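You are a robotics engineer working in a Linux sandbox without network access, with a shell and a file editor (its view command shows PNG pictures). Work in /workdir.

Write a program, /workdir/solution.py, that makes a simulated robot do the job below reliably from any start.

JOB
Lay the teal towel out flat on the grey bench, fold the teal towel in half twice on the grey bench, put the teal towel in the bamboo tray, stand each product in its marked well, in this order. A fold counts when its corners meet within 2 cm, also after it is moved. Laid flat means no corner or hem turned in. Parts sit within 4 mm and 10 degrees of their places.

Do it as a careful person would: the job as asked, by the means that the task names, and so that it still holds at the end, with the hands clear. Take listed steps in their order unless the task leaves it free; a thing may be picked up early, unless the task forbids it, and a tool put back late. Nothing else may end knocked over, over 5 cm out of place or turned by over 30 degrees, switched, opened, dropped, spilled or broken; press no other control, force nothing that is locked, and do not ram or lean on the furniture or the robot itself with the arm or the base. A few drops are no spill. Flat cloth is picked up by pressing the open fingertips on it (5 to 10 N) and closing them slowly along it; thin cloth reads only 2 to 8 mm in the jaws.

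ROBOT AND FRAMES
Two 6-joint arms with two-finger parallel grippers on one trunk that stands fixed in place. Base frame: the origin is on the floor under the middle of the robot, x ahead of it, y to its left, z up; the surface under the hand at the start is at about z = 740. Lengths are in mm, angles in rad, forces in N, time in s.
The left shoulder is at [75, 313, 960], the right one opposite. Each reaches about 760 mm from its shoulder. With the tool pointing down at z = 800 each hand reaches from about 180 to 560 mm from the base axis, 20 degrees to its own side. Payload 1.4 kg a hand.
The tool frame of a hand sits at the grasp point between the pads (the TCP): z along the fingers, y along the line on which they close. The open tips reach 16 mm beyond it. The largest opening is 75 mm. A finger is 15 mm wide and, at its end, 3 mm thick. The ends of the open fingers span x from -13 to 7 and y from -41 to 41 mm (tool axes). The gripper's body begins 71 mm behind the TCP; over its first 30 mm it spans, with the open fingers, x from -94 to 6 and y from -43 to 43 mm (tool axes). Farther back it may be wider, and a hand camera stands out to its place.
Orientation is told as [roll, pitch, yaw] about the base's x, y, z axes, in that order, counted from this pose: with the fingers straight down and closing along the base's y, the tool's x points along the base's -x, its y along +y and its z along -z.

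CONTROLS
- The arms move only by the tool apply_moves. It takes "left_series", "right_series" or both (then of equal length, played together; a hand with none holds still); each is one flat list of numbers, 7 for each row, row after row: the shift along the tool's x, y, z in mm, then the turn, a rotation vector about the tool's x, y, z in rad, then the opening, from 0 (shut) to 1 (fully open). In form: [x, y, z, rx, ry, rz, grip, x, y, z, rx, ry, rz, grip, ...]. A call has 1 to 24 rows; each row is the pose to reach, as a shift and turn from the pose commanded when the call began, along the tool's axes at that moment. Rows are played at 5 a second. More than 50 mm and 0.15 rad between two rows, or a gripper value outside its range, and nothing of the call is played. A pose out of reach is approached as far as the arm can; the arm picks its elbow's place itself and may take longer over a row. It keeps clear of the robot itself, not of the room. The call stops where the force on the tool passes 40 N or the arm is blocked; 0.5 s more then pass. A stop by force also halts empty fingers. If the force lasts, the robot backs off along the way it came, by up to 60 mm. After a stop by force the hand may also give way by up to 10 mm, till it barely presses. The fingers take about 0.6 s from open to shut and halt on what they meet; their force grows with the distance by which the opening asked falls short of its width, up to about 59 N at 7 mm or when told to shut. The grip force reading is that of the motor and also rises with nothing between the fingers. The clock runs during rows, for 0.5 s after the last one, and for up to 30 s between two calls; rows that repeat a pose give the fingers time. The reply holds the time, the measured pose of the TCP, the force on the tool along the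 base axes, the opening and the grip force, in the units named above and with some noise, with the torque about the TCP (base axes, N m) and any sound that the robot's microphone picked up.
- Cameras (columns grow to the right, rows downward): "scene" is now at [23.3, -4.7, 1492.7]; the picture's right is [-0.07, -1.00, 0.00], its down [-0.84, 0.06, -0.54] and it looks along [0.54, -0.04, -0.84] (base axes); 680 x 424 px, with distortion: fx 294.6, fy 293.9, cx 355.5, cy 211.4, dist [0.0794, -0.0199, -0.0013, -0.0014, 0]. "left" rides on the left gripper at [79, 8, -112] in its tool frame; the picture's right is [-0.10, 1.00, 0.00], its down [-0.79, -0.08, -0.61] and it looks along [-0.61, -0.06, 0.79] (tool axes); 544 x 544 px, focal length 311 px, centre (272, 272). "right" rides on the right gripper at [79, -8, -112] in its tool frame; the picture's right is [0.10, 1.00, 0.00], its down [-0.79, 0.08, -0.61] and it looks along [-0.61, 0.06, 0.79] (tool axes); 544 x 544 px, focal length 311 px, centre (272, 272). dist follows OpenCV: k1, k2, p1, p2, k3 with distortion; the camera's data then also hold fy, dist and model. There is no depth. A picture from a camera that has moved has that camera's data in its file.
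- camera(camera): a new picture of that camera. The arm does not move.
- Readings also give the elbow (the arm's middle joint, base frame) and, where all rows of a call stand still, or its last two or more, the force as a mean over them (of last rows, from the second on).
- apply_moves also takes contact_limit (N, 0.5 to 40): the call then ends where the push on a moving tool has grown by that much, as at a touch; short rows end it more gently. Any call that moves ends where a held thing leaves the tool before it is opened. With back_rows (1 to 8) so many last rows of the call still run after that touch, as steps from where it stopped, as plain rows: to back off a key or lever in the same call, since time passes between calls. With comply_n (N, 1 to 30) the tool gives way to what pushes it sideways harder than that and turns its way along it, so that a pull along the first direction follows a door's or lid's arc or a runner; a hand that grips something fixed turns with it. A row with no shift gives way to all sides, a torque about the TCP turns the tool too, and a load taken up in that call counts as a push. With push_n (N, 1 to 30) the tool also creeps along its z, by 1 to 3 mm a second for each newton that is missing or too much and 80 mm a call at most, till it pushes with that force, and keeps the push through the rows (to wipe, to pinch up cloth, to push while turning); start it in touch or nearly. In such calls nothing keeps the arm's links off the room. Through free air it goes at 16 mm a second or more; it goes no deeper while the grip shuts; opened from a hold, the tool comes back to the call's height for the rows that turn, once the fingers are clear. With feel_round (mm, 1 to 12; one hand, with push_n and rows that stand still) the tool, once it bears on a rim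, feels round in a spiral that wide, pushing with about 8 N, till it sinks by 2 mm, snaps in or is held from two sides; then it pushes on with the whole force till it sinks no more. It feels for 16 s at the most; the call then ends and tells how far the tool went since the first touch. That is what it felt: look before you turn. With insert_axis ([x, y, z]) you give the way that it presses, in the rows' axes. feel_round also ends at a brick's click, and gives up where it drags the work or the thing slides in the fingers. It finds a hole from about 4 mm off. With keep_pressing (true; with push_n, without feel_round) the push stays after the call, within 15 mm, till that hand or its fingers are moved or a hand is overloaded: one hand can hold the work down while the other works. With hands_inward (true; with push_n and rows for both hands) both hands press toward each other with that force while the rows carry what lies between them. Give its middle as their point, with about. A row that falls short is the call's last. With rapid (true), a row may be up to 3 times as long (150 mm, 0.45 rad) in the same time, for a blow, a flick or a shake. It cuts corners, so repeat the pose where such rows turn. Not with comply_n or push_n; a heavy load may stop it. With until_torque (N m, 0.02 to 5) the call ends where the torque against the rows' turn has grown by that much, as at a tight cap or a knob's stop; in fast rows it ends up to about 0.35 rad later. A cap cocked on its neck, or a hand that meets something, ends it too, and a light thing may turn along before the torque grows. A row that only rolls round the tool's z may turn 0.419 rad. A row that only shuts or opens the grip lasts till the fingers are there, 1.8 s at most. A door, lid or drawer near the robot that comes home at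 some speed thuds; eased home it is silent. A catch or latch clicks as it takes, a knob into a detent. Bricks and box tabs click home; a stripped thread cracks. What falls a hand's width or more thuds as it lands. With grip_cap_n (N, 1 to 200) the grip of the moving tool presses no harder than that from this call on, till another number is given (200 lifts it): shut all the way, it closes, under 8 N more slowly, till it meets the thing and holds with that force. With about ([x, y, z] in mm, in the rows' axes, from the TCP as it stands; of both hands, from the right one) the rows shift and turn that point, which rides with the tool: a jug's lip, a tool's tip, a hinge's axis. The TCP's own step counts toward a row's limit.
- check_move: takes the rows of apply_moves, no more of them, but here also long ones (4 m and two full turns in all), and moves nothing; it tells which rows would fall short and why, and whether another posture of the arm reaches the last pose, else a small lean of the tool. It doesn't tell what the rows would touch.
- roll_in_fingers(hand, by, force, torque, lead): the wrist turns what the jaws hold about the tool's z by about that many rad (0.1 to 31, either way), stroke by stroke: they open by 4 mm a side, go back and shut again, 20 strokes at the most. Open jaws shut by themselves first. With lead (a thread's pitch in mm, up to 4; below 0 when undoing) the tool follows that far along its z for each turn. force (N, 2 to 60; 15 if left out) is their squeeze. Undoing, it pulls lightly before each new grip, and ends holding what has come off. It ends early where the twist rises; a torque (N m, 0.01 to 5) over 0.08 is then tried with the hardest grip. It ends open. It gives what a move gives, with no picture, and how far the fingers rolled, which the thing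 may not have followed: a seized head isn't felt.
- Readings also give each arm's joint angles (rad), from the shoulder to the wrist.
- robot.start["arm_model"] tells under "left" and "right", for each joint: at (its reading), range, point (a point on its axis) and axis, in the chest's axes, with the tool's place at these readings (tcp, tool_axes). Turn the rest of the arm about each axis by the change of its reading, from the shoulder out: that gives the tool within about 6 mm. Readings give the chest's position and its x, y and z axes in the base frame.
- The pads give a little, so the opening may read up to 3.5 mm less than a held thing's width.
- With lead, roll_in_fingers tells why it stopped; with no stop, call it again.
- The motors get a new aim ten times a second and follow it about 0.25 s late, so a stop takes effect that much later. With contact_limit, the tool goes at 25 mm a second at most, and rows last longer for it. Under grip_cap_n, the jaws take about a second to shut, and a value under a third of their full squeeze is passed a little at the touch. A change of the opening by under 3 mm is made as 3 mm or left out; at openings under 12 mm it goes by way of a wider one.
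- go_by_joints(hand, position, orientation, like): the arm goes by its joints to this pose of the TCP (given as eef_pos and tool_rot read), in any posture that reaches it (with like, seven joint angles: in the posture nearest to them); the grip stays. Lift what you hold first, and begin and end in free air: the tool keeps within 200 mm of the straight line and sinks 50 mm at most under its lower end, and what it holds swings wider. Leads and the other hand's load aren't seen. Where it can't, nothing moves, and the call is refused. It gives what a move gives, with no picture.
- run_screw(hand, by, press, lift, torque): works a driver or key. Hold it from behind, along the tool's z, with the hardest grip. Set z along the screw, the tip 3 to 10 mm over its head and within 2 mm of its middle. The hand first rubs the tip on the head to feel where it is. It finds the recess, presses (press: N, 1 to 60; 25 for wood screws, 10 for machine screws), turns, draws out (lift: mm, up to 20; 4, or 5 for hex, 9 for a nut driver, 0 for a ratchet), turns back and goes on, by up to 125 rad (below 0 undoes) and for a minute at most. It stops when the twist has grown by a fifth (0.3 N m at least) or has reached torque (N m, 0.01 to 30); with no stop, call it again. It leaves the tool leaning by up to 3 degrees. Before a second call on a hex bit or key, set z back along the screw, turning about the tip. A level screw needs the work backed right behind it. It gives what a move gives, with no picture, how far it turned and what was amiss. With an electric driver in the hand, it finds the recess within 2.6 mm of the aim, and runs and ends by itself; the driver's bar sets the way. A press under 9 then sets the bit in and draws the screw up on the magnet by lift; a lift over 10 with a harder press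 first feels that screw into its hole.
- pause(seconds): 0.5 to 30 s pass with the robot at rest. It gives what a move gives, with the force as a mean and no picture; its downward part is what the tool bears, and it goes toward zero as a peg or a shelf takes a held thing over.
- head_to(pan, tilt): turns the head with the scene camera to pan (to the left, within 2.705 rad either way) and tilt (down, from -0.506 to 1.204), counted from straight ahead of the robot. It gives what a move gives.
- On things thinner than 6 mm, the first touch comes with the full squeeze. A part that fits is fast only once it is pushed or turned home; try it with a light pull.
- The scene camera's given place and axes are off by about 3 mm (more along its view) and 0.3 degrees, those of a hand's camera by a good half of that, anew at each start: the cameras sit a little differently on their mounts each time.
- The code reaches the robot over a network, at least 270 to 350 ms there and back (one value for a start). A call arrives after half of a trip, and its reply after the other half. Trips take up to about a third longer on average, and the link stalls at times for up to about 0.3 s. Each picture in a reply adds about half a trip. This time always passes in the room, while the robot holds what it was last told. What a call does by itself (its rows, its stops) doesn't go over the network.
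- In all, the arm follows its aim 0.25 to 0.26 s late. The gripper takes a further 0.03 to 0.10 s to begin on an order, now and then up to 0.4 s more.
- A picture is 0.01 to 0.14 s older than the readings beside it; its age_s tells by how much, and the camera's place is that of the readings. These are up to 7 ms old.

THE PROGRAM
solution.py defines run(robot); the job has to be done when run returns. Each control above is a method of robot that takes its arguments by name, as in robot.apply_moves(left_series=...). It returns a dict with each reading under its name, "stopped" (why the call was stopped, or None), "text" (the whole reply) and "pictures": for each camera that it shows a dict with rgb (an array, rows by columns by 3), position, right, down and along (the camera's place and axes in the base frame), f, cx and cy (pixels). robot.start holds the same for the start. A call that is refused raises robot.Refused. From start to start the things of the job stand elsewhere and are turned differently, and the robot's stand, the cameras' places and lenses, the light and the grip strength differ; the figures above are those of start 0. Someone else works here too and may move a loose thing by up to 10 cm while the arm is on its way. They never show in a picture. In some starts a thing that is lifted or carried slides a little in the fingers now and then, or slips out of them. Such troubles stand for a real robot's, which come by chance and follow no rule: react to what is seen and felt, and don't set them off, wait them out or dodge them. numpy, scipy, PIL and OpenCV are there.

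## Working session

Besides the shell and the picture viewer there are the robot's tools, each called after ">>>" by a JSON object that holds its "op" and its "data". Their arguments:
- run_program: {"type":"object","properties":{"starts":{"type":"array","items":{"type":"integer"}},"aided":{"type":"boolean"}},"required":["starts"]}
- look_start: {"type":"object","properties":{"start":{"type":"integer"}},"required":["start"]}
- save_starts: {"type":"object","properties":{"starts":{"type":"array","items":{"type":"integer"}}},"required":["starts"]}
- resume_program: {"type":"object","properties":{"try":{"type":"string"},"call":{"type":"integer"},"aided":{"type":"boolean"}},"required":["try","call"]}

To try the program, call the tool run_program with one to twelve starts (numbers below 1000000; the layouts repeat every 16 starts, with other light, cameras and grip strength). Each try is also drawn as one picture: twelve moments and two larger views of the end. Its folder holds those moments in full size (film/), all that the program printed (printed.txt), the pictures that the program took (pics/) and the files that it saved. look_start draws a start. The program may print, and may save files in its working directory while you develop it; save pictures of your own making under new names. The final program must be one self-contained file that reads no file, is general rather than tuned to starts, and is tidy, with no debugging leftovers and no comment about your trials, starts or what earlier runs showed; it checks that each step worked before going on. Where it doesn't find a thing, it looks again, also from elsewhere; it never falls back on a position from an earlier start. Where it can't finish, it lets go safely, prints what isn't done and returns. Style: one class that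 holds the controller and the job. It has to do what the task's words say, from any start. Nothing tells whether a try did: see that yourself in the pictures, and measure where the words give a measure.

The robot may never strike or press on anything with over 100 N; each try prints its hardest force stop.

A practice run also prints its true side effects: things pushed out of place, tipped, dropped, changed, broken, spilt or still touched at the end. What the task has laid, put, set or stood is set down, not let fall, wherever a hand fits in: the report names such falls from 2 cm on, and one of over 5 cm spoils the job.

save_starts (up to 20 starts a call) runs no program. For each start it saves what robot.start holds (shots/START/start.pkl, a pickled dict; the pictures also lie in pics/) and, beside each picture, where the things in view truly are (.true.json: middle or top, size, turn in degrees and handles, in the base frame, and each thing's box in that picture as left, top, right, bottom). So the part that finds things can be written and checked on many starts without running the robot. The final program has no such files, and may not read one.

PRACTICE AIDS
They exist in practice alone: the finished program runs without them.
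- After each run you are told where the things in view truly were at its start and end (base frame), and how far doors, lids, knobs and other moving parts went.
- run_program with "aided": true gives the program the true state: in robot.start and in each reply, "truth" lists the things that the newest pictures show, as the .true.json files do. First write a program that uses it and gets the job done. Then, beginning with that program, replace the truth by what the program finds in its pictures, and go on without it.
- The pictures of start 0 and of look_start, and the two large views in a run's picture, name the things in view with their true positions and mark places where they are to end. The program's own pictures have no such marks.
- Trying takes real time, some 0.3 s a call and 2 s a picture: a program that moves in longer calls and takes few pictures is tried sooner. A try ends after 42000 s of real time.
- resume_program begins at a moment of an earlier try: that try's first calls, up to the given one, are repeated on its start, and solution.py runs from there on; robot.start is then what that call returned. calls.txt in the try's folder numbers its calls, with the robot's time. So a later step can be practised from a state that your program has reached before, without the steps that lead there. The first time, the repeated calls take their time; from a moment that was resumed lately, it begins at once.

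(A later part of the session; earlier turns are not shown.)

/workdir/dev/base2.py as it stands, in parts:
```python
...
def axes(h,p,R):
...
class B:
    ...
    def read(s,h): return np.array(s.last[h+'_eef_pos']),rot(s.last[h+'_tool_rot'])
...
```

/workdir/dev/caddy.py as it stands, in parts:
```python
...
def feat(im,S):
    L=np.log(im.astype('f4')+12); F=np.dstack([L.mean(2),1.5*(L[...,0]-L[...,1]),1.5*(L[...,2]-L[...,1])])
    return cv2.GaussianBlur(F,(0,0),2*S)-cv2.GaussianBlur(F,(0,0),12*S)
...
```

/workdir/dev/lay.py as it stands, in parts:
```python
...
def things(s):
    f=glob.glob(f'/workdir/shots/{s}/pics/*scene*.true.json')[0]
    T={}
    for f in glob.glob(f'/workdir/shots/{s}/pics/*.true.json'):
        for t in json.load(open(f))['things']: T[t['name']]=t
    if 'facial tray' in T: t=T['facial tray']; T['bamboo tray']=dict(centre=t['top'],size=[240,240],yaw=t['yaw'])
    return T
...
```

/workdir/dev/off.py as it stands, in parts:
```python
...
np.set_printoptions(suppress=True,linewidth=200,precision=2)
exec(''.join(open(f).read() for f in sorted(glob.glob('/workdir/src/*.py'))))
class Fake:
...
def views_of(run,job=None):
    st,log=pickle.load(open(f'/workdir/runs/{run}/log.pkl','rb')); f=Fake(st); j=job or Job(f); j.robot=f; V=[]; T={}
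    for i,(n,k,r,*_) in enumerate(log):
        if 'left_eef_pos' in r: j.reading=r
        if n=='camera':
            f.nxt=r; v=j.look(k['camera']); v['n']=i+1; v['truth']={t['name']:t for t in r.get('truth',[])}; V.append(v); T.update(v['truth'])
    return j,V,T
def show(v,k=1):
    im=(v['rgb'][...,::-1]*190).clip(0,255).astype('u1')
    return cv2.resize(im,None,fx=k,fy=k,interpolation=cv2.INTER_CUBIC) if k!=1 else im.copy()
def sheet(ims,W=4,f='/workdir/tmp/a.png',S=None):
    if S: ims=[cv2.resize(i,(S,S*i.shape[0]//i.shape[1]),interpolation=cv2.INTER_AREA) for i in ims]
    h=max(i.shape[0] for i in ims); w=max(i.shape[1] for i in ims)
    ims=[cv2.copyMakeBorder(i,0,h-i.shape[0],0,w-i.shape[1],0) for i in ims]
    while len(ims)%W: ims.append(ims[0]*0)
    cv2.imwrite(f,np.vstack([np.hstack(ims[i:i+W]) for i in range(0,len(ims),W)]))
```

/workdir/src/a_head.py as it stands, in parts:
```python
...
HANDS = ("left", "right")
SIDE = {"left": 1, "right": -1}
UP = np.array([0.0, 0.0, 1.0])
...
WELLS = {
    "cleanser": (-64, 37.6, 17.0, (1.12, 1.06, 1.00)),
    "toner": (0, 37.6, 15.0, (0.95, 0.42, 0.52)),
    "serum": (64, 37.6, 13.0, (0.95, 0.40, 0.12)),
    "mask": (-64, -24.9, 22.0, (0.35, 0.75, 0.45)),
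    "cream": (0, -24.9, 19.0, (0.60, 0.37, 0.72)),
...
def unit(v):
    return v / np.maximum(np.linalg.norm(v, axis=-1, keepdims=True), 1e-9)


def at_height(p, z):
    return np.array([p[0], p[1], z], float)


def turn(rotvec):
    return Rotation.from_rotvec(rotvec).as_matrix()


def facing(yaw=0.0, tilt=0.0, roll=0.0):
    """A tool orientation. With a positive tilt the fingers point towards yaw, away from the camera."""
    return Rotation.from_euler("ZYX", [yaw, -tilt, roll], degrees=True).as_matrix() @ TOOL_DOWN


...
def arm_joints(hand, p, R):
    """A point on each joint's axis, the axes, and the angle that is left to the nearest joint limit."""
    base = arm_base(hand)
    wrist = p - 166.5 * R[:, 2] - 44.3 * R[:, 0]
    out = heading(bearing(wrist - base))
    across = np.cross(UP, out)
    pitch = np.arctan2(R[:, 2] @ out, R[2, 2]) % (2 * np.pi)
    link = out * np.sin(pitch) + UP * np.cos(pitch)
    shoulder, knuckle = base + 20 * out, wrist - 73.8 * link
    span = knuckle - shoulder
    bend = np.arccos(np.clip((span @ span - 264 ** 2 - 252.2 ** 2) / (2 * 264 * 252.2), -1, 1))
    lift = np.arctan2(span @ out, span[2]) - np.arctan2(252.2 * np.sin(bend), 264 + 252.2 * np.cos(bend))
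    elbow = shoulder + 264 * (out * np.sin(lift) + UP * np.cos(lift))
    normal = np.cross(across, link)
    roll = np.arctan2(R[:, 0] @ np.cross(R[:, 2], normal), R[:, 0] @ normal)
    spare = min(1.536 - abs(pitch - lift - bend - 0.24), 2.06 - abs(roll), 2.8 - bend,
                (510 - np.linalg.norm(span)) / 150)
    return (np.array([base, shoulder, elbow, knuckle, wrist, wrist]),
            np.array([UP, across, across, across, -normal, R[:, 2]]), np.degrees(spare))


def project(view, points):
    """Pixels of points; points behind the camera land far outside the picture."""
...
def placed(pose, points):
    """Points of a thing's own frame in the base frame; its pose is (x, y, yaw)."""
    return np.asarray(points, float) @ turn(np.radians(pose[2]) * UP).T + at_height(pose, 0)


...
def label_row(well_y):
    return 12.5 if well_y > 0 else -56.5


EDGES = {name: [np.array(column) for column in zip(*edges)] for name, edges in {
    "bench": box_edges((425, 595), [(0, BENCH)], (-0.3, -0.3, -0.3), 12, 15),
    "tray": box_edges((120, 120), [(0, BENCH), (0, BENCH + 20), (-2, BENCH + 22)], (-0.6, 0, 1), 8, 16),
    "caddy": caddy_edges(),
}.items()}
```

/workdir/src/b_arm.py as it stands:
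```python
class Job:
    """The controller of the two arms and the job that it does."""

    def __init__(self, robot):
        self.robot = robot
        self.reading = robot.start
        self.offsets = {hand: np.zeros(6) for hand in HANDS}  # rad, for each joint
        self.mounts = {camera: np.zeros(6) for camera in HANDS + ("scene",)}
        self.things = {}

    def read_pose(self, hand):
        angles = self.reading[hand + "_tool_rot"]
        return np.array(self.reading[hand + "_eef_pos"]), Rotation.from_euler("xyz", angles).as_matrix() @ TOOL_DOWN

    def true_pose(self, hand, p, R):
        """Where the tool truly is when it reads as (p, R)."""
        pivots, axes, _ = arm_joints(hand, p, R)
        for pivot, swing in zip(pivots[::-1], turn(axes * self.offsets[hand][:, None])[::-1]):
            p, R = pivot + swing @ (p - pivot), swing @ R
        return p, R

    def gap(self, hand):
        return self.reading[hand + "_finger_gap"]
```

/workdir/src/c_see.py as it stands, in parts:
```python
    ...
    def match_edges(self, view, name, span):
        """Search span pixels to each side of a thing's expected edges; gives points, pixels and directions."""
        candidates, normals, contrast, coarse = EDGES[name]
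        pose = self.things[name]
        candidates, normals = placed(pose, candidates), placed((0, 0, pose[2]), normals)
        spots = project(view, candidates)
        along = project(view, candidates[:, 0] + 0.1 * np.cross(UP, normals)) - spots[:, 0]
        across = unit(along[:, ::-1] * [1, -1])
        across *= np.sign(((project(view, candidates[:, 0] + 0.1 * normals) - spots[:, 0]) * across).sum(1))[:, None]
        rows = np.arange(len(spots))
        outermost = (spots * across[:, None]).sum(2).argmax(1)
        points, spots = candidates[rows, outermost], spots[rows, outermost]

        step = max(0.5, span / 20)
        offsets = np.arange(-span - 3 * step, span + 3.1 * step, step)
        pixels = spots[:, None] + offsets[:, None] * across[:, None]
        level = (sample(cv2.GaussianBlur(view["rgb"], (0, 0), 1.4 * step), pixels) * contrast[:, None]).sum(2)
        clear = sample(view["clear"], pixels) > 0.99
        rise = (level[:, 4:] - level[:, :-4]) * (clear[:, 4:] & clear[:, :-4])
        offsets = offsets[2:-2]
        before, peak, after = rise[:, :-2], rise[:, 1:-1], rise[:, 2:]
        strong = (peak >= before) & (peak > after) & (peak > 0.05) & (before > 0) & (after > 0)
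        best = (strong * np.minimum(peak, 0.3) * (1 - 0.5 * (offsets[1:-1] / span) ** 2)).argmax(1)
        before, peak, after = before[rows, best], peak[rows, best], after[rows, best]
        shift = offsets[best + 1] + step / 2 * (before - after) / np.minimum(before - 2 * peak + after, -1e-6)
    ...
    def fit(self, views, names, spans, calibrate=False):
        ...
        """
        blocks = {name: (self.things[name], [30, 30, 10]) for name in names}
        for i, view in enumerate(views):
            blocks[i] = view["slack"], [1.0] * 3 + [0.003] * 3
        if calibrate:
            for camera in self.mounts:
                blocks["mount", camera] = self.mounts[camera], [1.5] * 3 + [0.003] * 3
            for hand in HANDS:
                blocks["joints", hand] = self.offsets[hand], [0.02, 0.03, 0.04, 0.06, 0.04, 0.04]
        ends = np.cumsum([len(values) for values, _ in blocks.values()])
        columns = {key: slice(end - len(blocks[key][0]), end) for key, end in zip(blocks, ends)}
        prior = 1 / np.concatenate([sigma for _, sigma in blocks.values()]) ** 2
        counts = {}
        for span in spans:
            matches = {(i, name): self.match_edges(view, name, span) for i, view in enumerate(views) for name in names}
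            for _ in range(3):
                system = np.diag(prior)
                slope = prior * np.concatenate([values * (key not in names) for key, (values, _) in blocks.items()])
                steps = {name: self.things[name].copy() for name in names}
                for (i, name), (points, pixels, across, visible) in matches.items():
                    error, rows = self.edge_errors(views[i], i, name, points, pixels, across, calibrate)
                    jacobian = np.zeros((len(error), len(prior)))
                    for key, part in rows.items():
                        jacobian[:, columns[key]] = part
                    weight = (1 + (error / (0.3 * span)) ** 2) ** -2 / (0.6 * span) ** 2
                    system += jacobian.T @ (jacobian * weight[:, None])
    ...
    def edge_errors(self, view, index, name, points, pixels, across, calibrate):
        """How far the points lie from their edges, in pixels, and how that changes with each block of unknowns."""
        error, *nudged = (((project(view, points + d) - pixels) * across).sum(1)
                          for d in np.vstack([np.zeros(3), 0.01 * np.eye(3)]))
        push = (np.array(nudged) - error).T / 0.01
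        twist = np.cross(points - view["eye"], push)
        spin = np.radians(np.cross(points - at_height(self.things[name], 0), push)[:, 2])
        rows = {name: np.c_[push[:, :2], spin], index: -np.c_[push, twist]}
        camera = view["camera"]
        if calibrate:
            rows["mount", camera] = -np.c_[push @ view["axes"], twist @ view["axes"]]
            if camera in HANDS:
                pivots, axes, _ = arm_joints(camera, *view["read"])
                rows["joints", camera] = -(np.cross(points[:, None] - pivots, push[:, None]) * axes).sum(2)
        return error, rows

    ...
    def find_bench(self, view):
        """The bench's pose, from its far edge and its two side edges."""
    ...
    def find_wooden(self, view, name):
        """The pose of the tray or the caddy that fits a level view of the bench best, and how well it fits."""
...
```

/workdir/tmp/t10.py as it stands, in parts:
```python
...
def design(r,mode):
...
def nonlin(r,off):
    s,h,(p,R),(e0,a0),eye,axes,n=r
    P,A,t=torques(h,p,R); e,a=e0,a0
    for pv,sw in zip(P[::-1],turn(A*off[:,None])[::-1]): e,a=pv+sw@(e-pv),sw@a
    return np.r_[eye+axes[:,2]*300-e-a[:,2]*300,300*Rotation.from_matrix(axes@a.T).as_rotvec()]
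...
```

```bash
cd /workdir; cat > tmp/t11.py <<'E'
exec(open('tmp/t10.py').read().split("for mode in")[0])
rows=[r for r in rows if r[1]=='left']; keys=sorted({r[:2] for r in rows})
def qs(h,p,R):
    P,A,_=arm_joints(h,p,R); out=np.cross(A[1],UP); f=lambda v:np.arctan2(v@out,v[2])
    a=f(P[2]-P[1]); b=f(P[3]-P[2]); c=f(P[4]-P[3])%(2*np.pi)
    return np.array([np.arctan2(out[1],out[0]),a,b-a,c-b,np.arcsin(R[:,2]@A[1]),np.arctan2(R[:,0]@np.cross(R[:,2],-A[4]),R[:,0]@-A[4])])
def fit(feat,n,name,sig=.05,show=False):
    res=[]
    for key in keys:
        rs=[r for r in rows if r[:2]==key]
        def f(x,raw=False):
            o=[]
            for r in rs:
                J,M,t,y=design(r,0); o.append(feat(r,x[6:],t)-M@x[:6])
            if raw: return np.array(o)
            return np.r_[(np.array(o)*[1,1,1,.5,.5,.5]).ravel(),x[:3]/1.5,x[3:6]/.003,x[6:]/sig]
        x=least_squares(f,np.zeros(6+n),x_scale=np.r_[1,1,1,np.full(3+n,.003)],loss='soft_l1',f_scale=1.5).x; res.append(f(x,True))
        if show: print('   ',key,np.degrees(x[6:]),x[:3])
    b=np.vstack(res); print(name,'rms',np.sqrt((b**2).mean(0)),'mean abs',abs(b).mean(0))
E6=np.eye(6)
fit(lambda r,x,t:nonlin(r,x),6,'const')
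fit(lambda r,x,t:nonlin(r,x[:6]+E6[1]*x[6]*(t[1]-7)/4),7,'shoulder flex',show=True)
for j in range(6): fit(lambda r,x,t:nonlin(r,x[:6]+E6[j]*x[6]*(qs(r[1],*r[2])[j]-[0,.5,1.5,.6,0,0][j])),7,f'scale{j}')
fit(lambda r,x,t:nonlin(r,x[:6]+x[6:]*(qs(r[1],*r[2])-[0,.5,1.5,.6,0,0])),12,'scales',show=True)
def abouttip(r,x,t,frame):
    s,h,(p,R),(e0,a0),eye,axes,n=r; P,A,_=arm_joints(h,p,R)
    F={'base':np.eye(3),'arm':np.array([np.cross(A[1],UP),A[1],UP]).T,'tool':R}[frame]
    Q=turn(F@x[:3]); e=p+Q@(e0-p)+F@x[3:]*300; a=Q@a0
    return np.r_[eye+axes[:,2]*300-e-a[:,2]*300,300*Rotation.from_matrix(axes@a.T).as_rotvec()]
for fr in('base','arm','tool'): fit(lambda r,x,t:abouttip(r,x,t,fr),6,fr)
E
python3 tmp/t11.py
```

```text
56
const rms [1.21 1.52 1.91 0.94 1.16 0.86] mean abs [0.84 1.1  1.19 0.74 0.97 0.65]
    ('0', 'left') [ 0.02 -1.2   1.22 -1.12 -0.33 -1.51  0.38] [ 0.04 -0.29 -0.71]
    ('10', 'left') [ 0.41  0.96 -1.15  2.66 -0.78  1.98 -0.11] [ 0.56 -0.33  1.7 ]
    ('11', 'left') [-0.79 -1.38  1.54 -1.07  1.46  0.93  0.3 ] [-0.44  0.46 -5.32]
    ('13', 'left') [-1.11  2.92 -3.78  4.6   2.84  2.64 -0.54] [ 0.12 -0.16  1.18]
    ('3', 'left') [ 0.92  2.36 -2.73  3.82  0.34 -3.72 -0.37] [ 0.99 -0.42  4.99]
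    ('7', 'left') [ 0.74 -4.22  5.04 -5.4  -1.9  -0.62  1.03] [-0.35  1.22  0.23]
shoulder flex rms [1.06 1.67 0.58 0.86 1.47 0.84] mean abs [0.76 1.22 0.46 0.68 1.23 0.64]
scale0 rms [1.25 0.92 1.98 0.91 1.15 0.95] mean abs [0.89 0.65 1.22 0.7  0.97 0.75]
scale1 rms [1.07 1.68 0.59 0.85 1.45 0.83] mean abs [0.76 1.22 0.48 0.67 1.19 0.63]
scale2 rms [0.69 1.58 0.89 0.84 1.4  0.83] mean abs [0.51 1.17 0.7  0.65 1.15 0.63]
scale3 rms [0.96 1.54 1.34 1.   1.4  0.83] mean abs [0.71 1.09 1.   0.73 1.15 0.62]
scale4 rms [1.18 1.29 1.95 0.97 1.17 0.94] mean abs [0.81 0.84 1.23 0.76 1.   0.72]
scale5 rms [1.19 1.52 1.91 0.86 1.14 0.97] mean abs [0.83 1.1  1.18 0.66 0.95 0.76]
    ('0', 'left') [-0.16 -0.95  1.17 -1.   -0.33 -1.51 -1.06  1.07  0.41  0.34 -0.96 -0.04] [ 0.11  0.07 -0.52]
    ('10', 'left') [ 0.15  1.24 -1.26  2.56 -0.95  2.07 -1.14  0.51  0.77  0.42 -0.02 -0.15] [0.09 0.51 0.53]
    ('11', 'left') [-0.76 -1.65  1.74 -0.85  1.45  0.92  0.1   0.72 -0.11 -0.42 -0.22 -0.25] [-0.38 -0.38 -3.66]
    ('13', 'left') [-1.27  3.09 -4.07  4.82  2.84  2.63 -2.1  -0.12  0.99  0.68 -0.49 -0.  ] [0.26 0.83 0.49]
    ('3', 'left') [ 0.38  3.03 -3.36  3.85  0.25 -3.66 -1.84  0.24  1.29  1.13  0.5  -0.03] [0.91 0.89 2.53]
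    ('7', 'left') [ 0.86 -4.02  5.33 -5.73 -1.91 -0.62  0.75  1.08 -0.83 -0.56  0.07  0.02] [-0.42  1.08  0.75]
scales rms [0.56 0.76 0.56 0.84 1.51 0.99] mean abs [0.43 0.6  0.45 0.56 1.13 0.77]
base rms [1.   2.21 2.06 2.69 1.86 1.54] mean abs [0.67 1.47 1.4  1.68 1.22 1.1 ]
arm rms [1.04 1.95 2.14 1.61 1.98 1.51] mean abs [0.78 1.33 1.44 1.05 1.37 1.1 ]
tool rms [3.43 4.37 2.77 5.8  5.45 3.67] mean abs [2.13 3.06 2.05 4.05 3.61 2.24]
```

```bash
cd /workdir; cat > tmp/t12.py <<'E'
exec(open('tmp/t11.py').read().split("E6=")[0])
O={'0':[-0.16,-0.95,1.17,-1.,-0.33,-1.51,-1.06,1.07,0.41,0.34],'10':[0.15,1.24,-1.26,2.56,-0.95,2.07,-1.14,0.51,0.77,0.42],'11':[-0.76,-1.65,1.74,-0.85,1.45,0.92,0.1,0.72,-0.11,-0.42],'13':[-1.27,3.09,-4.07,4.82,2.84,2.63,-2.1,-0.12,0.99,0.68],'3':[0.38,3.03,-3.36,3.85,0.25,-3.66,-1.84,0.24,1.29,1.13],'7':[0.86,-4.02,5.33,-5.73,-1.91,-0.62,0.75,1.08,-0.83,-0.56]}
for p,R in(([235,498,1004],facing()),([400,300,760],facing()),([400,100,760],facing()),([450,300,850],facing()),([650,200,800],facing(0,40))):
  p=np.array(p,float); P,A,_=arm_joints('left',p,R); q=qs('left',p,R)-[0,.5,1.5,.6,0,0]; print(p,q,end=' ')
  for k,o in O.items():
    o=np.radians(o); d=o[:6]+np.r_[o[6:],0,0]*q; e=p
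    for pv,sw in zip(P[::-1],turn(A*d[:,None])[::-1]): e=pv+sw@(e-pv)
    print((e-p).round(),end=' ')
  print()
E
python3 tmp/t12.py
```

```text
56
[ 235.  498. 1004.] [ 0.73 -0.41 -0.11  1.06  0.    0.73] [ 2. -7.  1.] [-1. -7.  2.] [-2. -0.  2.] [ 1. -3.  8.] [-1. -9.  4.] [ 1.  1. -6.] 
[400. 300. 760.] [0.   0.2  0.06 0.28 0.   0.  ] [-2. -3.  0.] [-7. -0. -2.] [-3.  0.  3.] [-4.  3. -2.] [-5.  0. -5.] [ 1. -1.  3.] 
[400. 100. 760.] [-0.48  0.35 -0.23  0.41  0.   -0.48] [-0.  1. -0.] [-5.  6. -2.] [-3.  1.  3.] [-1. 10. -4.] [-0.  8. -6.] [ 0. -3.  4.] 
[450. 300. 850.] [ 0.    0.21 -0.36  0.69  0.    0.  ] [-1. -3.  1.] [-6. -0. -1.] [-2. -0.  3.] [-4.  2.  0.] [-5.  0. -3.] [ 2. -0.  1.] 
[650. 200. 800.] [-0.19  0.51 -0.58 -0.07  0.12 -0.15] [-0. -2.  0.] [ -4.   4. -10.] [-4. -3.  4.] [ -3.   2. -11.] [ -0.   6. -14.] [-0.  1. 11.] 
```

```bash
cd /workdir; python3 - <<'E'
import re
a=open('src/a_head.py').read()
a=a.replace('''    """A point on each joint's axis, the axes, and the angle that is left to the nearest joint limit."""''','''    """A point on each joint's axis, the axes, the share of each of the arm's ten errors (six offsets and
    four gains) in each joint's angle, and the angle that is left to the nearest joint limit."""''')
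a=a.replace('''    return (np.array([base, shoulder, elbow, knuckle, wrist, wrist]),
            np.array([UP, across, across, across, -normal, R[:, 2]]), np.degrees(spare))''','''    gains = np.eye(6, 4) * [np.arctan2(out[1], out[0]), lift - 0.6, bend - 1.5, pitch - lift - bend - 0.8]
    return (np.array([base, shoulder, elbow, knuckle, wrist, wrist]),
            np.array([UP, across, across, across, -normal, R[:, 2]]), np.c_[np.eye(6), gains], np.degrees(spare))''')
open('src/a_head.py','w').write(a)
b=open('src/b_arm.py').read()
b=b.replace("self.offsets = {hand: np.zeros(6) for hand in HANDS}  # rad, for each joint","self.errors = {hand: np.zeros(10) for hand in HANDS}  # of the joints' readings, see arm_joints")
b=b.replace("pivots, axes, _ = arm_joints(hand, p, R)","pivots, axes, shares, _ = arm_joints(hand, p, R)").replace("axes * self.offsets[hand][:, None]","axes * (shares @ self.errors[hand])[:, None]")
open('src/b_arm.py','w').write(b)
c=open('src/c_see.py').read()
c=c.replace('''blocks["joints", hand] = self.offsets[hand], [0.02, 0.03, 0.04, 0.06, 0.04, 0.04]''','''blocks["joints", hand] = self.errors[hand], [0.02, 0.05, 0.06, 0.07, 0.04, 0.04] + [0.015] * 4''')
c=c.replace('''        prior = 1 / np.concatenate([sigma for _, sigma in blocks.values()]) ** 2
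''','''        prior = np.diag(1 / np.concatenate([sigma for _, sigma in blocks.values()]) ** 2)
        for hand in HANDS * calibrate:  # the joints' errors mostly cancel out at the fingertips
            p = np.array([400, 300 * SIDE[hand], 780])
            pivots, axes, shares, _ = arm_joints(hand, p, facing())
            shift = np.cross(axes, p - pivots).T @ shares / 5
            prior[columns["joints", hand], columns["joints", hand]] += shift.T @ shift
''')
c=c.replace("system = np.diag(prior)","system = prior.copy()").replace("slope = prior * np.concatenate","slope = prior @ np.concatenate")
c=c.replace('''                pivots, axes, _ = arm_joints(camera, *view["read"])
                rows["joints", camera] = -(np.cross(points[:, None] - pivots, push[:, None]) * axes).sum(2)''','''                pivots, axes, shares, _ = arm_joints(camera, *view["read"])
                rows["joints", camera] = -(np.cross(points[:, None] - pivots, push[:, None]) * axes).sum(2) @ shares''')
c=c.replace('''        candidates, normals, contrast, coarse = EDGES[name]
''','''        candidates, normals, contrast, coarse = EDGES[name]
        if view["camera"] == "scene":
            span = min(span, 4)
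''')
open('src/c_see.py','w').write(c)
E
cat > tmp/t8.py <<'E'
exec(open('dev/off.py').read())
for s in sys.argv[1:]:
    j,V,T=views_of(f'018_start{s}'); t=time.time()
    j.things['bench']=j.find_bench(V[0])
    for n in('tray','caddy'): j.things[n],sc=j.find_wooden(V[0],n)
    N=list(j.things)
    j.fit(V[:1],N,(6,4,2))
    tr={'bench':[*T['grey bench']['top'][:2],0],'tray':[*T['bamboo tray']['centre'][:2],T['bamboo tray']['yaw']%90],'caddy':[*T['facial caddy']['centre'][:2],T['facial caddy']['yaw']%360]}
    print(s,' scene only',[j.things[n]-tr[n] for n in N])
    V=V[:-1]
    c=j.fit(V,N,(50,35,22,14,8,5,3,2,2),True)
    print(' all',[j.things[n]-tr[n] for n in N],round(time.time()-t,1))
    for h in HANDS: print(' ',h,np.degrees(j.errors[h]),j.mounts[h][:3],np.degrees(j.mounts[h][3:]),'slack',np.array([v['slack'] for v in V if v['camera']==h]).std(0)*[1,1,1,57,57,57],[int(100*sum(c[i,n][0] for n in N)/max(1,sum(c[i,n][1] for n in N))) for i,v in enumerate(V) if v['camera']==h])
    print('  scene',j.mounts['scene'][:3],np.degrees(j.mounts['scene'][3:]),[c[0,n] for n in N])
    pickle.dump((j.errors,j.mounts,j.things),open(f'tmp/cal{s}.pkl','wb'))
ims=[]
for v in V:
    im=show(v); im[v['clear']<.5]//=2;im[v['clear']<.5]+=np.uint8([60,0,0])
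    for n in N:
        P,px,ac,_=j.match_edges(v,n,2)
        for q in project(v,placed(j.things[n],EDGES[n][0][:,1])): cv2.circle(im,tuple(q.round().astype(int)),1,(0,0,255),-1)
        for q in px: cv2.circle(im,tuple(q.round().astype(int)),1,(0,255,0),-1)
    ims.append(im)
sheet([ims[i] for i in range(2,len(V),2)]+ims[:1],4,S=420)
E
python3 tmp/t8.py 0 3 7 10 11 13 2>&1 | sed 's/array//g; s/np.int64//g'
```

```text
0  scene only [([-10.14,   0.97,  -0.47]), ([-11.43,   1.48,  -0.46]), ([-7.64, -2.46, -0.29])]
 all [([-2.02, -1.24,  0.14]), ([ 5.29,  0.24, -0.02]), ([-2.16, -1.51, -0.07])] 4.3
  left [-0.2  -1.2   1.96 -1.97 -0.32 -1.66 -0.43  0.07 -0.59 -0.67] [-0.42  1.18 -0.55] [0.17 0.04 0.03] slack [0.49 0.54 0.81 0.05 0.09 0.05] [41, 92, 76, 89, 92, 90, 90, 92, 68, 100, 46]
  right [ 0.15 -0.85  0.77 -2.21 -0.29  0.53  0.38  0.41 -0.28 -0.44] [-0.47 -0.78 -1.63] [0.1  0.03 0.04] slack [0.49 0.41 0.56 0.05 0.09 0.06] [60, 90, 81, 98, 91, 92, 90, 87, 74, 18, 72]
  scene [-0.45 -1.13  4.21] [ 0.06 -0.05 -0.14] [((219), (232)), ((51), (102)), ((339), (374))]
3  scene only [([14.85,  6.64,  0.07]), ([ 4.7 , -6.05,  0.28]), ([ 5.99, -1.15,  0.34])]
 all [([-13.66,  -1.44,   0.45]), ([-4.9 ,  0.36,  0.8 ]), ([-11.96,   0.4 ,   0.62])] 4.2
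  left [ 0.37  0.77 -0.05  2.67  0.45 -4.56 -0.57  0.03 -0.04 -0.45] [0.25 1.87 2.43] [0.02 0.08 0.03] slack [0.56 0.43 0.53 0.05 0.11 0.06] [42, 89, 89, 85, 83, 85, 86, 83, 67, 82, 85]
  right [ 0.    0.49 -0.27  1.67  1.1  -0.89 -0.08 -0.02  0.06 -0.03] [ 0.57 -1.17  0.07] [ 0.06  0.   -0.02] slack [0.45 0.22 0.31 0.05 0.06 0.06] [76, 98, 96, 100, 100, 100, 100, 92, 92, 82, 92]
  scene [-1.24  1.77  1.33] [-0.35  0.05 -0.16] [((186), (232)), ((77), (102)), ((352), (374))]
7  scene only [([7.9 , 0.94, 0.05]), ([ 4.24, -4.38,  0.39]), ([ 3.68, -3.01,  0.44])]
 all [([-2.65, -4.87,  0.31]), ([ 3.75, -2.46,  0.53]), ([ 23.91, -20.45,   2.02])] 4.1
  left [ 0.21 -2.75  3.4  -4.73 -1.16 -1.51  0.06  0.57 -0.47  0.02] [-1.45  0.23  0.44] [-0.05 -0.03  0.01] slack [0.27 0.18 0.23 0.09 0.07 0.07] [81, 27, 25, 25, 22, 23, 23, 23, 38, 94, 29]
  right [ 0.5   0.04 -0.28 -0.34 -0.96 -2.   -0.06 -0.02 -0.02 -0.19] [-0.5  -0.49 -1.44] [-0.14 -0.07 -0.05] slack [0.35 0.3  0.18 0.05 0.06 0.08] [86, 100, 54, 96, 92, 98, 95, 91, 87, 26, 83]
  scene [0.21 0.01 2.54] [-0.14 -0.01 -0.08] [((212), (232)), ((77), (102)), ((62), (374))]
10  scene only [([15.32, -6.49, -0.23]), ([ 3.82, -2.92, -0.19]), ([ 7.66,  3.09, -0.07])]
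 all [([-8.16, -0.56,  0.4 ]), ([-1.77,  2.29,  0.09]), ([-6.71,  1.12,  0.28])] 4.2
  left [ 0.14  0.07  0.58  1.67 -1.15  1.87 -1.12 -0.16 -0.33 -0.68] [0.03 1.68 0.11] [0.21 0.1  0.08] slack [0.54 0.31 0.69 0.06 0.11 0.09] [6, 83, 88, 80, 77, 84, 84, 80, 87, 84, 77]
  right [-0.33 -0.38  0.36  0.37  1.41 -0.93 -0.31  0.23 -0.1  -0.76] [-0.67  0.55 -1.1 ] [-0.04 -0.02  0.01] slack [0.48 0.33 0.67 0.07 0.07 0.11] [78, 100, 92, 88, 94, 100, 95, 98, 88, 77, 52]
  scene [-0.01 -0.08  3.06] [-0.3   0.08 -0.2 ] [((198), (232)), ((77), (102)), ((353), (374))]
11  scene only [([11.15, -0.04, -0.1 ]), ([1.52, 3.97, 0.17]), ([3.37, 9.58, 0.46])]
 all [([-2.28, -2.1 ,  0.09]), ([2.78, 1.64, 0.18]), ([-2.6 ,  2.86,  0.22])] 4.0
  left [-0.55 -2.06  2.48 -1.22  1.18  1.05 -0.4   0.5  -0.52 -0.79] [-0.72 -0.01 -3.68] [ 0.06 -0.    0.03] slack [0.46 0.42 0.44 0.08 0.09 0.07] [30, 88, 80, 84, 91, 91, 90, 91, 68, 26, 79]
  right [-0.12 -0.42  0.34 -0.87  1.   -1.59 -0.11  0.2   0.   -0.31] [0.17 0.23 0.53] [-0.02  0.02 -0.  ] slack [0.31 0.32 0.27 0.06 0.05 0.06] [79, 97, 88, 83, 99, 100, 99, 87, 92, 83, 74]
  scene [ 0.73 -0.83  1.64] [-0.19  0.19 -0.01] [((157), (232)), ((50), (102)), ((352), (374))]
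13  scene only [([-6.6 , -9.45,  0.32]), ([-2.48, -5.26,  0.06]), ([-7.94, -4.12,  0.09])]
 all [([-10.77,  -0.22,   0.25]), ([-4.87,  2.22,  0.24]), ([-11.43,   1.1 ,   0.03])] 4.0
  left [-1.13  0.82 -0.75  3.45  2.7   2.58 -0.68 -0.02 -0.18 -0.78] [ 0.09  0.8  -0.19] [0.16 0.12 0.12] slack [0.52 0.39 0.57 0.04 0.15 0.07] [16, 90, 89, 92, 85, 91, 92, 89, 41, 51, 49]
  right [ 0.22 -0.21  0.32  1.04  0.31  1.   -0.24  0.13  0.12 -0.17] [ 1.    0.   -0.37] [-0.06  0.09  0.04] slack [0.33 0.45 0.25 0.06 0.06 0.07] [82, 93, 82, 96, 98, 93, 98, 98, 100, 100, 87]
  scene [-1.85  1.93  1.53] [-0.12 -0.12  0.02] [((199), (232)), ((77), (102)), ((327), (374))]
```

View /workdir/tmp/a.png

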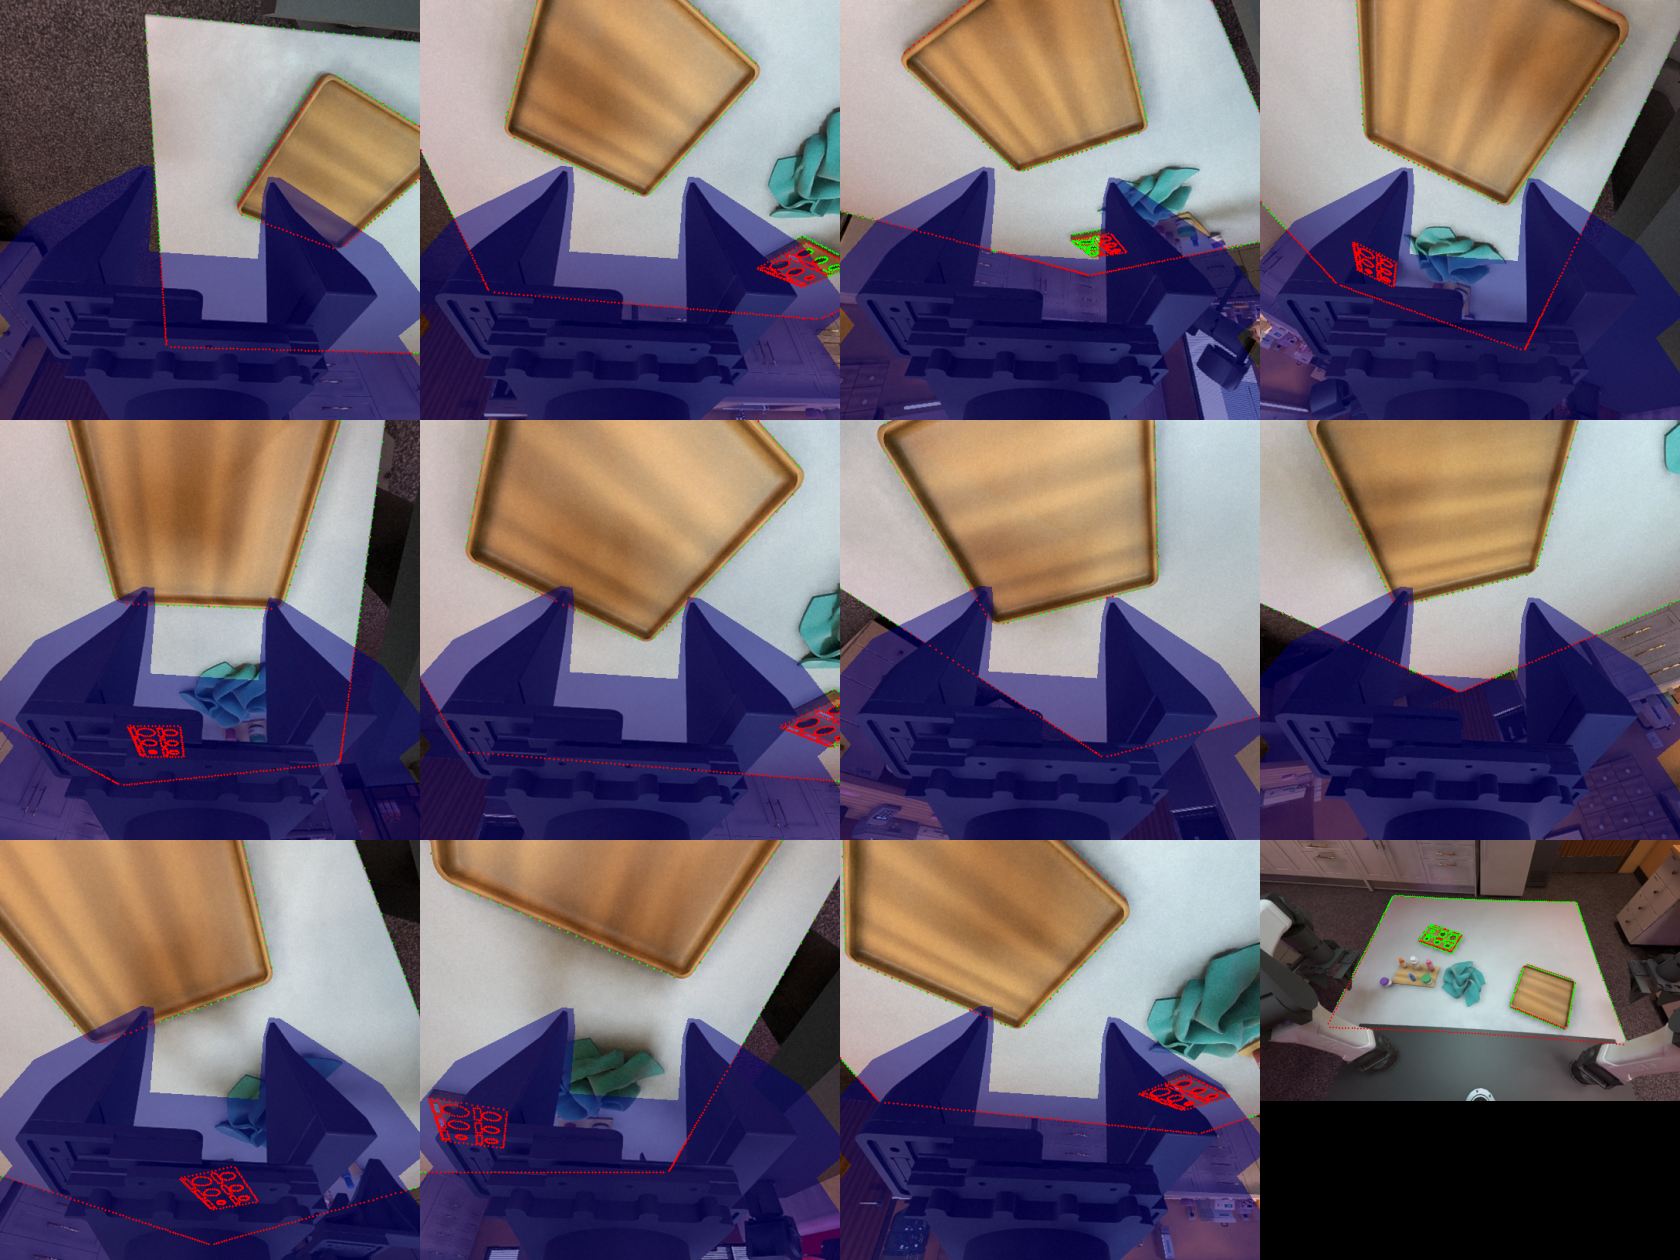

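```bash
cd /workdir; cat > tmp/t9.py <<'E'
src=open('dev/off.py').read().replace("exec(''.join(open(f).read() for f in sorted(glob.glob('/workdir/src/*.py'))))","exec(''.join(open(f).read() for f in sorted(glob.glob('/workdir/src/*.py'))).replace('[30, 30, 10]','TP').replace('[1.0] * 3 + [0.003] * 3','SP'))")
exec(src)
acc={}; ims=[]
for s in sys.argv[1:]:
    j,V,T=views_of(f'018_start{s}'); V=V[:-1]
    tr={'bench':[*T['grey bench']['top'][:2],0],'tray':[*T['bamboo tray']['centre'][:2],T['bamboo tray']['yaw']%90],'caddy':[*T['facial caddy']['centre'][:2],T['facial caddy']['yaw']%360]}
    j.things={n:np.array(v,float) for n,v in tr.items()}; N=list(tr)
    TP=[1e-3]*3; SP=[1.0]*3+[.003]*3
    j.fit(V,N,(50,35,22,14,8,5),True); TP=[.01,.01,.02]
    c=j.fit(V,N,(8,5,3,2,2),True)
    print(s,[j.things[n]-tr[n] for n in N])
    for h in HANDS+('scene',):
        print(' ',h,np.degrees(j.errors.get(h,0)),j.mounts[h][:3],np.degrees(j.mounts[h][3:]))
    for n in N:
        for v in V:
            P,px,ac,_=j.match_edges(v,n,4)
            if len(P)<5: continue
            e,rows=j.edge_errors(v,0,n,P,px,ac,False); g=rows[n][:,:2]; mm=-e/np.linalg.norm(g,axis=1)
            own=placed((0,0,-j.things[n][2]),P-at_height(j.things[n],0)); a=(np.round((np.degrees(np.arctan2(g[:,1],g[:,0]))-j.things[n][2])/90)%4).astype(int)
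            outer=(abs(own[:,0])>99)|(abs(own[:,1])>64)
            sl=np.degrees(np.arctan2(((v['eye']-P)[:,:2]*unit(g)).sum(1),(v['eye']-P)[:,2]))
            for k in np.where(outer&(np.linalg.norm(g,axis=1)>.15))[0]:
                acc.setdefault((n,v['camera']=='scene',int(a[k]) if n!='tray' else int(sl[k]//15*15),int(round(P[k,2]))),[]).append((mm[k],-e[k]))
    v=V[0]; im=show(v,5)
    for n in N:
        for z in(0,1):
          for q in project(v,placed(j.things[n],EDGES[n][0][::2,z])): cv2.circle(im,tuple(((q+.5)*5).astype(int)),1,(0,255*z,255),-1)
    q=(project(v,at_height(j.things['tray'],750))*5).astype(int); ims.append(im[q[1]-280:q[1]+280,q[0]-280:q[0]+280])
for k,v in sorted(acc.items()):
    if len(v)>15: print(k,len(v),np.median(v,0))
sheet(ims[:3],3)
E
python3 tmp/t9.py 0 3 7 10 11 13 2>&1 | sed 's/array//g; s/np.int64//g'
```

```text
0 [([-0.  , -0.  , -0.03]), ([ 0.  ,  0.  , -0.03]), ([-0.  , -0.  , -0.04])]
  left [ 0.02 -0.92  1.5  -1.83 -0.49 -1.46 -0.52 -0.17 -0.6  -0.68] [-0.26  1.05 -0.24] [0.14 0.06 0.04]
  right [-0.12 -2.05  2.41 -2.94 -0.02  0.33  0.56  0.1  -0.69 -0.24] [-0.92 -0.21 -1.15] [ 0.05 -0.01  0.03]
  scene 0.0 [-0.37 -0.79  1.7 ] [ 0.06 -0.1   0.03]
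3 [([ 0.  , -0.  , -0.02]), ([-0.  ,  0.  ,  0.06]), ([-0.01,  0.  ,  0.08])]
  left [ 0.45  2.93 -3.46  4.13  0.17 -3.78 -1.84  0.23  0.97  0.53] [0.56 0.54 2.61] [-0.05 -0.06 -0.09]
  right [-0.15  1.03 -1.21  1.42  1.33 -0.27 -0.38 -0.51  0.17  0.5 ] [ 0.82 -0.61  0.74] [ 0.2  -0.07 -0.08]
  scene 0.0 [0.35 0.13 2.49] [-0.19 -0.02  0.07]
7 [([-0.  , -0.  , -0.03]), ([ 0.  , -0.  ,  0.04]), ([ 0.  , -0.  ,  0.03])]
  left [ 0.8  -3.62  5.21 -6.33 -1.92 -0.65  0.5   0.59 -1.14 -0.94] [-0.33  1.86 -0.77] [-0.05 -0.07 -0.05]
  right [ 0.46 -0.58  1.15 -1.31 -0.57 -1.69 -0.11 -0.13 -0.21  0.02] [-0.35  0.58 -0.75] [-0.08 -0.15 -0.11]
  scene 0.0 [-0.83  0.33  1.19] [-0.12 -0.09  0.04]
10 [([ 0.  , -0.  , -0.02]), ([-0.  ,  0.  , -0.05]), ([-0.01, -0.  ,  0.03])]
  left [ 0.18  1.62 -2.07  3.4  -1.08  2.13 -1.19  0.53  0.81  0.31] [ 0.05  0.03 -0.38] [-0.    0.01  0.02]
  right [-0.82 -0.05 -0.17  0.46  1.61 -1.15 -0.5   0.19  0.06 -0.65] [-0.61  0.45 -0.93] [-0.02  0.    0.01]
  scene 0.0 [-0.12 -1.35  2.56] [-0.23  0.1  -0.08]
11 [([-0.  , -0.  , -0.11]), ([ 0.01,  0.  , -0.04]), ([-0.  , -0.  ,  0.03])]
  left [-0.76 -1.41  1.33 -0.59  1.33  0.96 -0.18  0.64 -0.13 -0.45] [-0.71 -0.86 -3.96] [0.05 0.01 0.04]
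  right [-0.43 -0.62  1.   -1.47  1.27 -1.63 -0.28  0.32  0.22 -0.02] [-1.19  0.78  0.78] [-0.02 -0.04 -0.01]
  scene 0.0 [ 0.17 -2.01  3.3 ] [-0.17  0.29  0.02]
13 [([ 0.  ,  0.  , -0.02]), ([-0.  ,  0.  , -0.04]), ([-0.01, -0.  , -0.02])]
  left [-1.17  3.04 -4.24  5.09  2.75  2.63 -1.22  0.13  0.85  0.26] [-0.11  0.27  0.78] [0.13 0.07 0.09]
  right [-0.35  0.13 -0.29  0.84  0.37  0.76 -0.35 -0.25  0.13 -0.12] [ 0.95 -0.56 -0.15] [-0.05  0.08  0.03]
  scene 0.0 [-1.23 -1.21  1.81] [-0.05 -0.08  0.13]
('bench', False, 0, 740) 1430 [0.42 0.08]
('bench', False, 1, 740) 417 [1.17 0.42]
('bench', False, 2, 740) 408 [0.08 0.09]
('bench', False, 3, 740) 708 [0.86 0.32]
('bench', True, 0, 740) 470 [0.71 0.12]
('bench', True, 1, 740) 403 [3.62 1.22]
('bench', True, 3, 740) 383 [1.51 0.39]
('caddy', False, 0, 740) 146 [-0.25 -0.21]
('caddy', False, 0, 760) 501 [-0.44 -0.26]
('caddy', False, 1, 740) 403 [-1.32 -1.57]
('caddy', False, 1, 760) 619 [-1.11 -0.59]
('caddy', False, 2, 740) 259 [-0.42 -0.43]
('caddy', False, 2, 760) 303 [-0.16 -0.13]
('caddy', False, 3, 740) 520 [0.05 0.06]
('caddy', False, 3, 760) 537 [1.11 0.78]
('caddy', True, 0, 740) 28 [-0.52 -0.13]
('caddy', True, 0, 760) 56 [-0.95 -0.26]
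('caddy', True, 1, 740) 46 [-0.88 -0.24]
('caddy', True, 1, 760) 92 [-1.45 -0.37]
('caddy', True, 2, 740) 41 [-1.09 -0.29]
('caddy', True, 2, 760) 42 [-0.26 -0.07]
('caddy', True, 3, 740) 92 [0.95 0.25]
('caddy', True, 3, 760) 41 [0.17 0.04]
('tray', False, -75, 762) 28 [-1.72 -0.33]
('tray', False, -60, 762) 418 [-0.08 -0.04]
('tray', False, -45, 760) 1448 [-0.02 -0.02]
('tray', False, -30, 760) 858 [-0.03 -0.03]
('tray', False, -15, 760) 493 [-0.02 -0.03]
('tray', False, 0, 740) 256 [-0.15 -0.17]
('tray', False, 15, 740) 88 [-1.23 -2.11]
('tray', False, 30, 740) 64 [-0.38 -0.33]
('tray', False, 45, 740) 20 [-2.08 -1.03]
('tray', False, 60, 740) 16 [-12.37  -2.98]
('tray', True, -45, 760) 176 [-2.8  -0.79]
('tray', True, -30, 760) 130 [-1.4  -0.47]
('tray', True, 0, 740) 156 [-0.34 -0.12]
('tray', True, 15, 740) 100 [-1.63 -0.58]
('tray', True, 30, 740) 50 [-2.31 -0.76]
```

View /workdir/tmp/a.png

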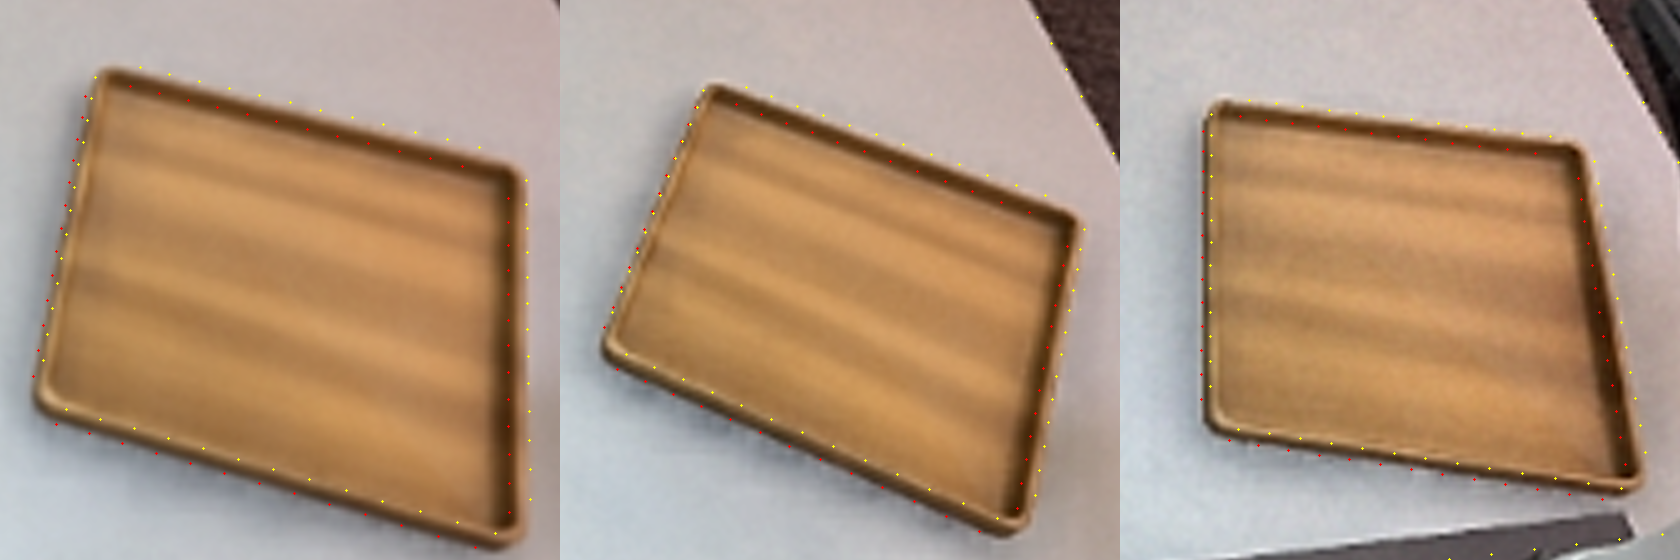

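```bash
cd /workdir; python3 - <<'E'
c=open('src/c_see.py').read()
c=c.replace('cv2.GaussianBlur(view["rgb"], (0, 0), 1.4 * step)','cv2.GaussianBlur(view["rgb"] ** 2, (0, 0), 1.4 * step)')
open('src/c_see.py','w').write(c)
a=open('src/a_head.py').read()
a=a.replace('37.6','38.8').replace('-24.9','-23.7').replace('12.5 if well_y > 0 else -56.5','13.7 if well_y > 0 else -55.3')
open('src/a_head.py','w').write(a)
t=open('tmp/t9.py').read()
t=t.replace("    v=V[0]; im=show(v,5)","""    for v in V:
        if v['camera']!='left': continue
        P,px,ac,_=j.match_edges(v,'caddy',3)
        if len(P)<100: continue
        e,rows=j.edge_errors(v,0,'caddy',P,px,ac,False); g=placed((0,0,-j.things['caddy'][2]),np.c_[rows['caddy'][:,:2],0*e])[:,:2]
        own=placed((0,0,-j.things['caddy'][2]),P-at_height(j.things['caddy'],0))
        for n,(x,y,r,_) in WELLS.items():
            k=(abs(np.hypot(own[:,0]-x,own[:,1]-y)-r)<1e-3)&(abs(e)<2); W.setdefault(n,[]).append(np.c_[g[k],np.linalg.norm(g[k],axis=1),-e[k]])
            k=(abs(own[:,0]-x)<25.51)&(abs(own[:,1]-label_row(y))<6.01)&(abs(e)<2)&~k; W.setdefault(n+' label',[]).append(np.c_[g[k],abs(g[k]),-e[k]])
    v=V[0]; im=show(v,5)""").replace("acc={};","acc={}; W={};")
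t+="""
for n,a in W.items():
    a=np.vstack(a); print(n,len(a),np.linalg.lstsq(a[:,:-1],a[:,-1],rcond=None)[0])
"""
open('tmp/t9.py','w').write(t)
E
python3 tmp/t9.py 0 3 7 10 11 13 2>&1 | sed 's/array//g; s/np.int64//g' | tail -52
```

```text
  right [-0.5   0.19 -0.28  0.62  0.52  0.6  -0.38 -0.24  0.29  0.08] [ 0.89 -0.41 -0.5 ] [-0.01  0.07  0.02]
  scene 0.0 [-0.64  0.06  2.76] [ 0.   -0.12  0.12]
('bench', False, 0, 740) 1434 [0.28 0.05]
('bench', False, 1, 740) 424 [1.36 0.49]
('bench', False, 2, 740) 348 [0.06 0.08]
('bench', False, 3, 740) 711 [1.09 0.5 ]
('bench', True, 0, 740) 469 [0.28 0.05]
('bench', True, 1, 740) 403 [3.81 1.2 ]
('bench', True, 3, 740) 381 [0.81 0.22]
('caddy', False, 0, 740) 149 [-0.15 -0.09]
('caddy', False, 0, 760) 502 [-0.16 -0.1 ]
('caddy', False, 1, 740) 356 [-0.02 -0.03]
('caddy', False, 1, 760) 620 [0.07 0.04]
('caddy', False, 2, 740) 251 [-0.36 -0.37]
('caddy', False, 2, 760) 302 [-0. -0.]
('caddy', False, 3, 740) 456 [-0.36 -0.37]
('caddy', False, 3, 760) 540 [0.11 0.08]
('caddy', True, 0, 740) 28 [0.46 0.11]
('caddy', True, 0, 760) 56 [0.06 0.01]
('caddy', True, 1, 740) 46 [-0.03 -0.01]
('caddy', True, 1, 760) 92 [0.38 0.1 ]
('caddy', True, 2, 740) 42 [0.08 0.02]
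('caddy', True, 2, 760) 42 [0.42 0.13]
('caddy', True, 3, 740) 92 [0.67 0.17]
('caddy', True, 3, 760) 45 [0.4  0.11]
('tray', False, -75, 762) 31 [0.67 0.13]
('tray', False, -60, 762) 415 [0.02 0.01]
('tray', False, -45, 760) 1448 [0. 0.]
('tray', False, -30, 760) 863 [-0.04 -0.05]
('tray', False, -15, 760) 516 [-0.02 -0.03]
('tray', False, 0, 740) 293 [-0.17 -0.18]
('tray', False, 15, 740) 77 [-0.22 -0.17]
('tray', False, 30, 740) 67 [-0.19 -0.11]
('tray', False, 45, 740) 39 [-0.63 -0.32]
('tray', False, 60, 740) 19 [-8.63 -2.1 ]
('tray', True, -45, 760) 176 [-0.49 -0.13]
('tray', True, -30, 760) 130 [0.06 0.02]
('tray', True, 0, 740) 156 [-0.09 -0.03]
('tray', True, 15, 740) 100 [-1.08 -0.37]
('tray', True, 30, 740) 50 [-0.65 -0.2 ]
cleanser 1235 [-0.05 -0.53  0.27]
cleanser label 864 [ 0.07  0.04 -0.3  -0.27]
toner 1318 [-0.01 -0.44  0.2 ]
toner label 886 [ 0.09  0.22 -0.4   0.17]
serum 1287 [ 0.06 -0.37  0.16]
serum label 827 [ 0.15  0.24 -0.18  0.09]
mask 1246 [-0.09 -0.2   0.23]
mask label 798 [ 0.01  0.38 -0.46 -0.39]
cream 1331 [ 0.01 -0.2   0.21]
cream label 879 [-0.01  0.54 -0.36 -0.47]
eye gel 1338 [ 0.08 -0.04  0.17]
eye gel label 826 [ 0.09  0.69 -0.26 -0.33]
```

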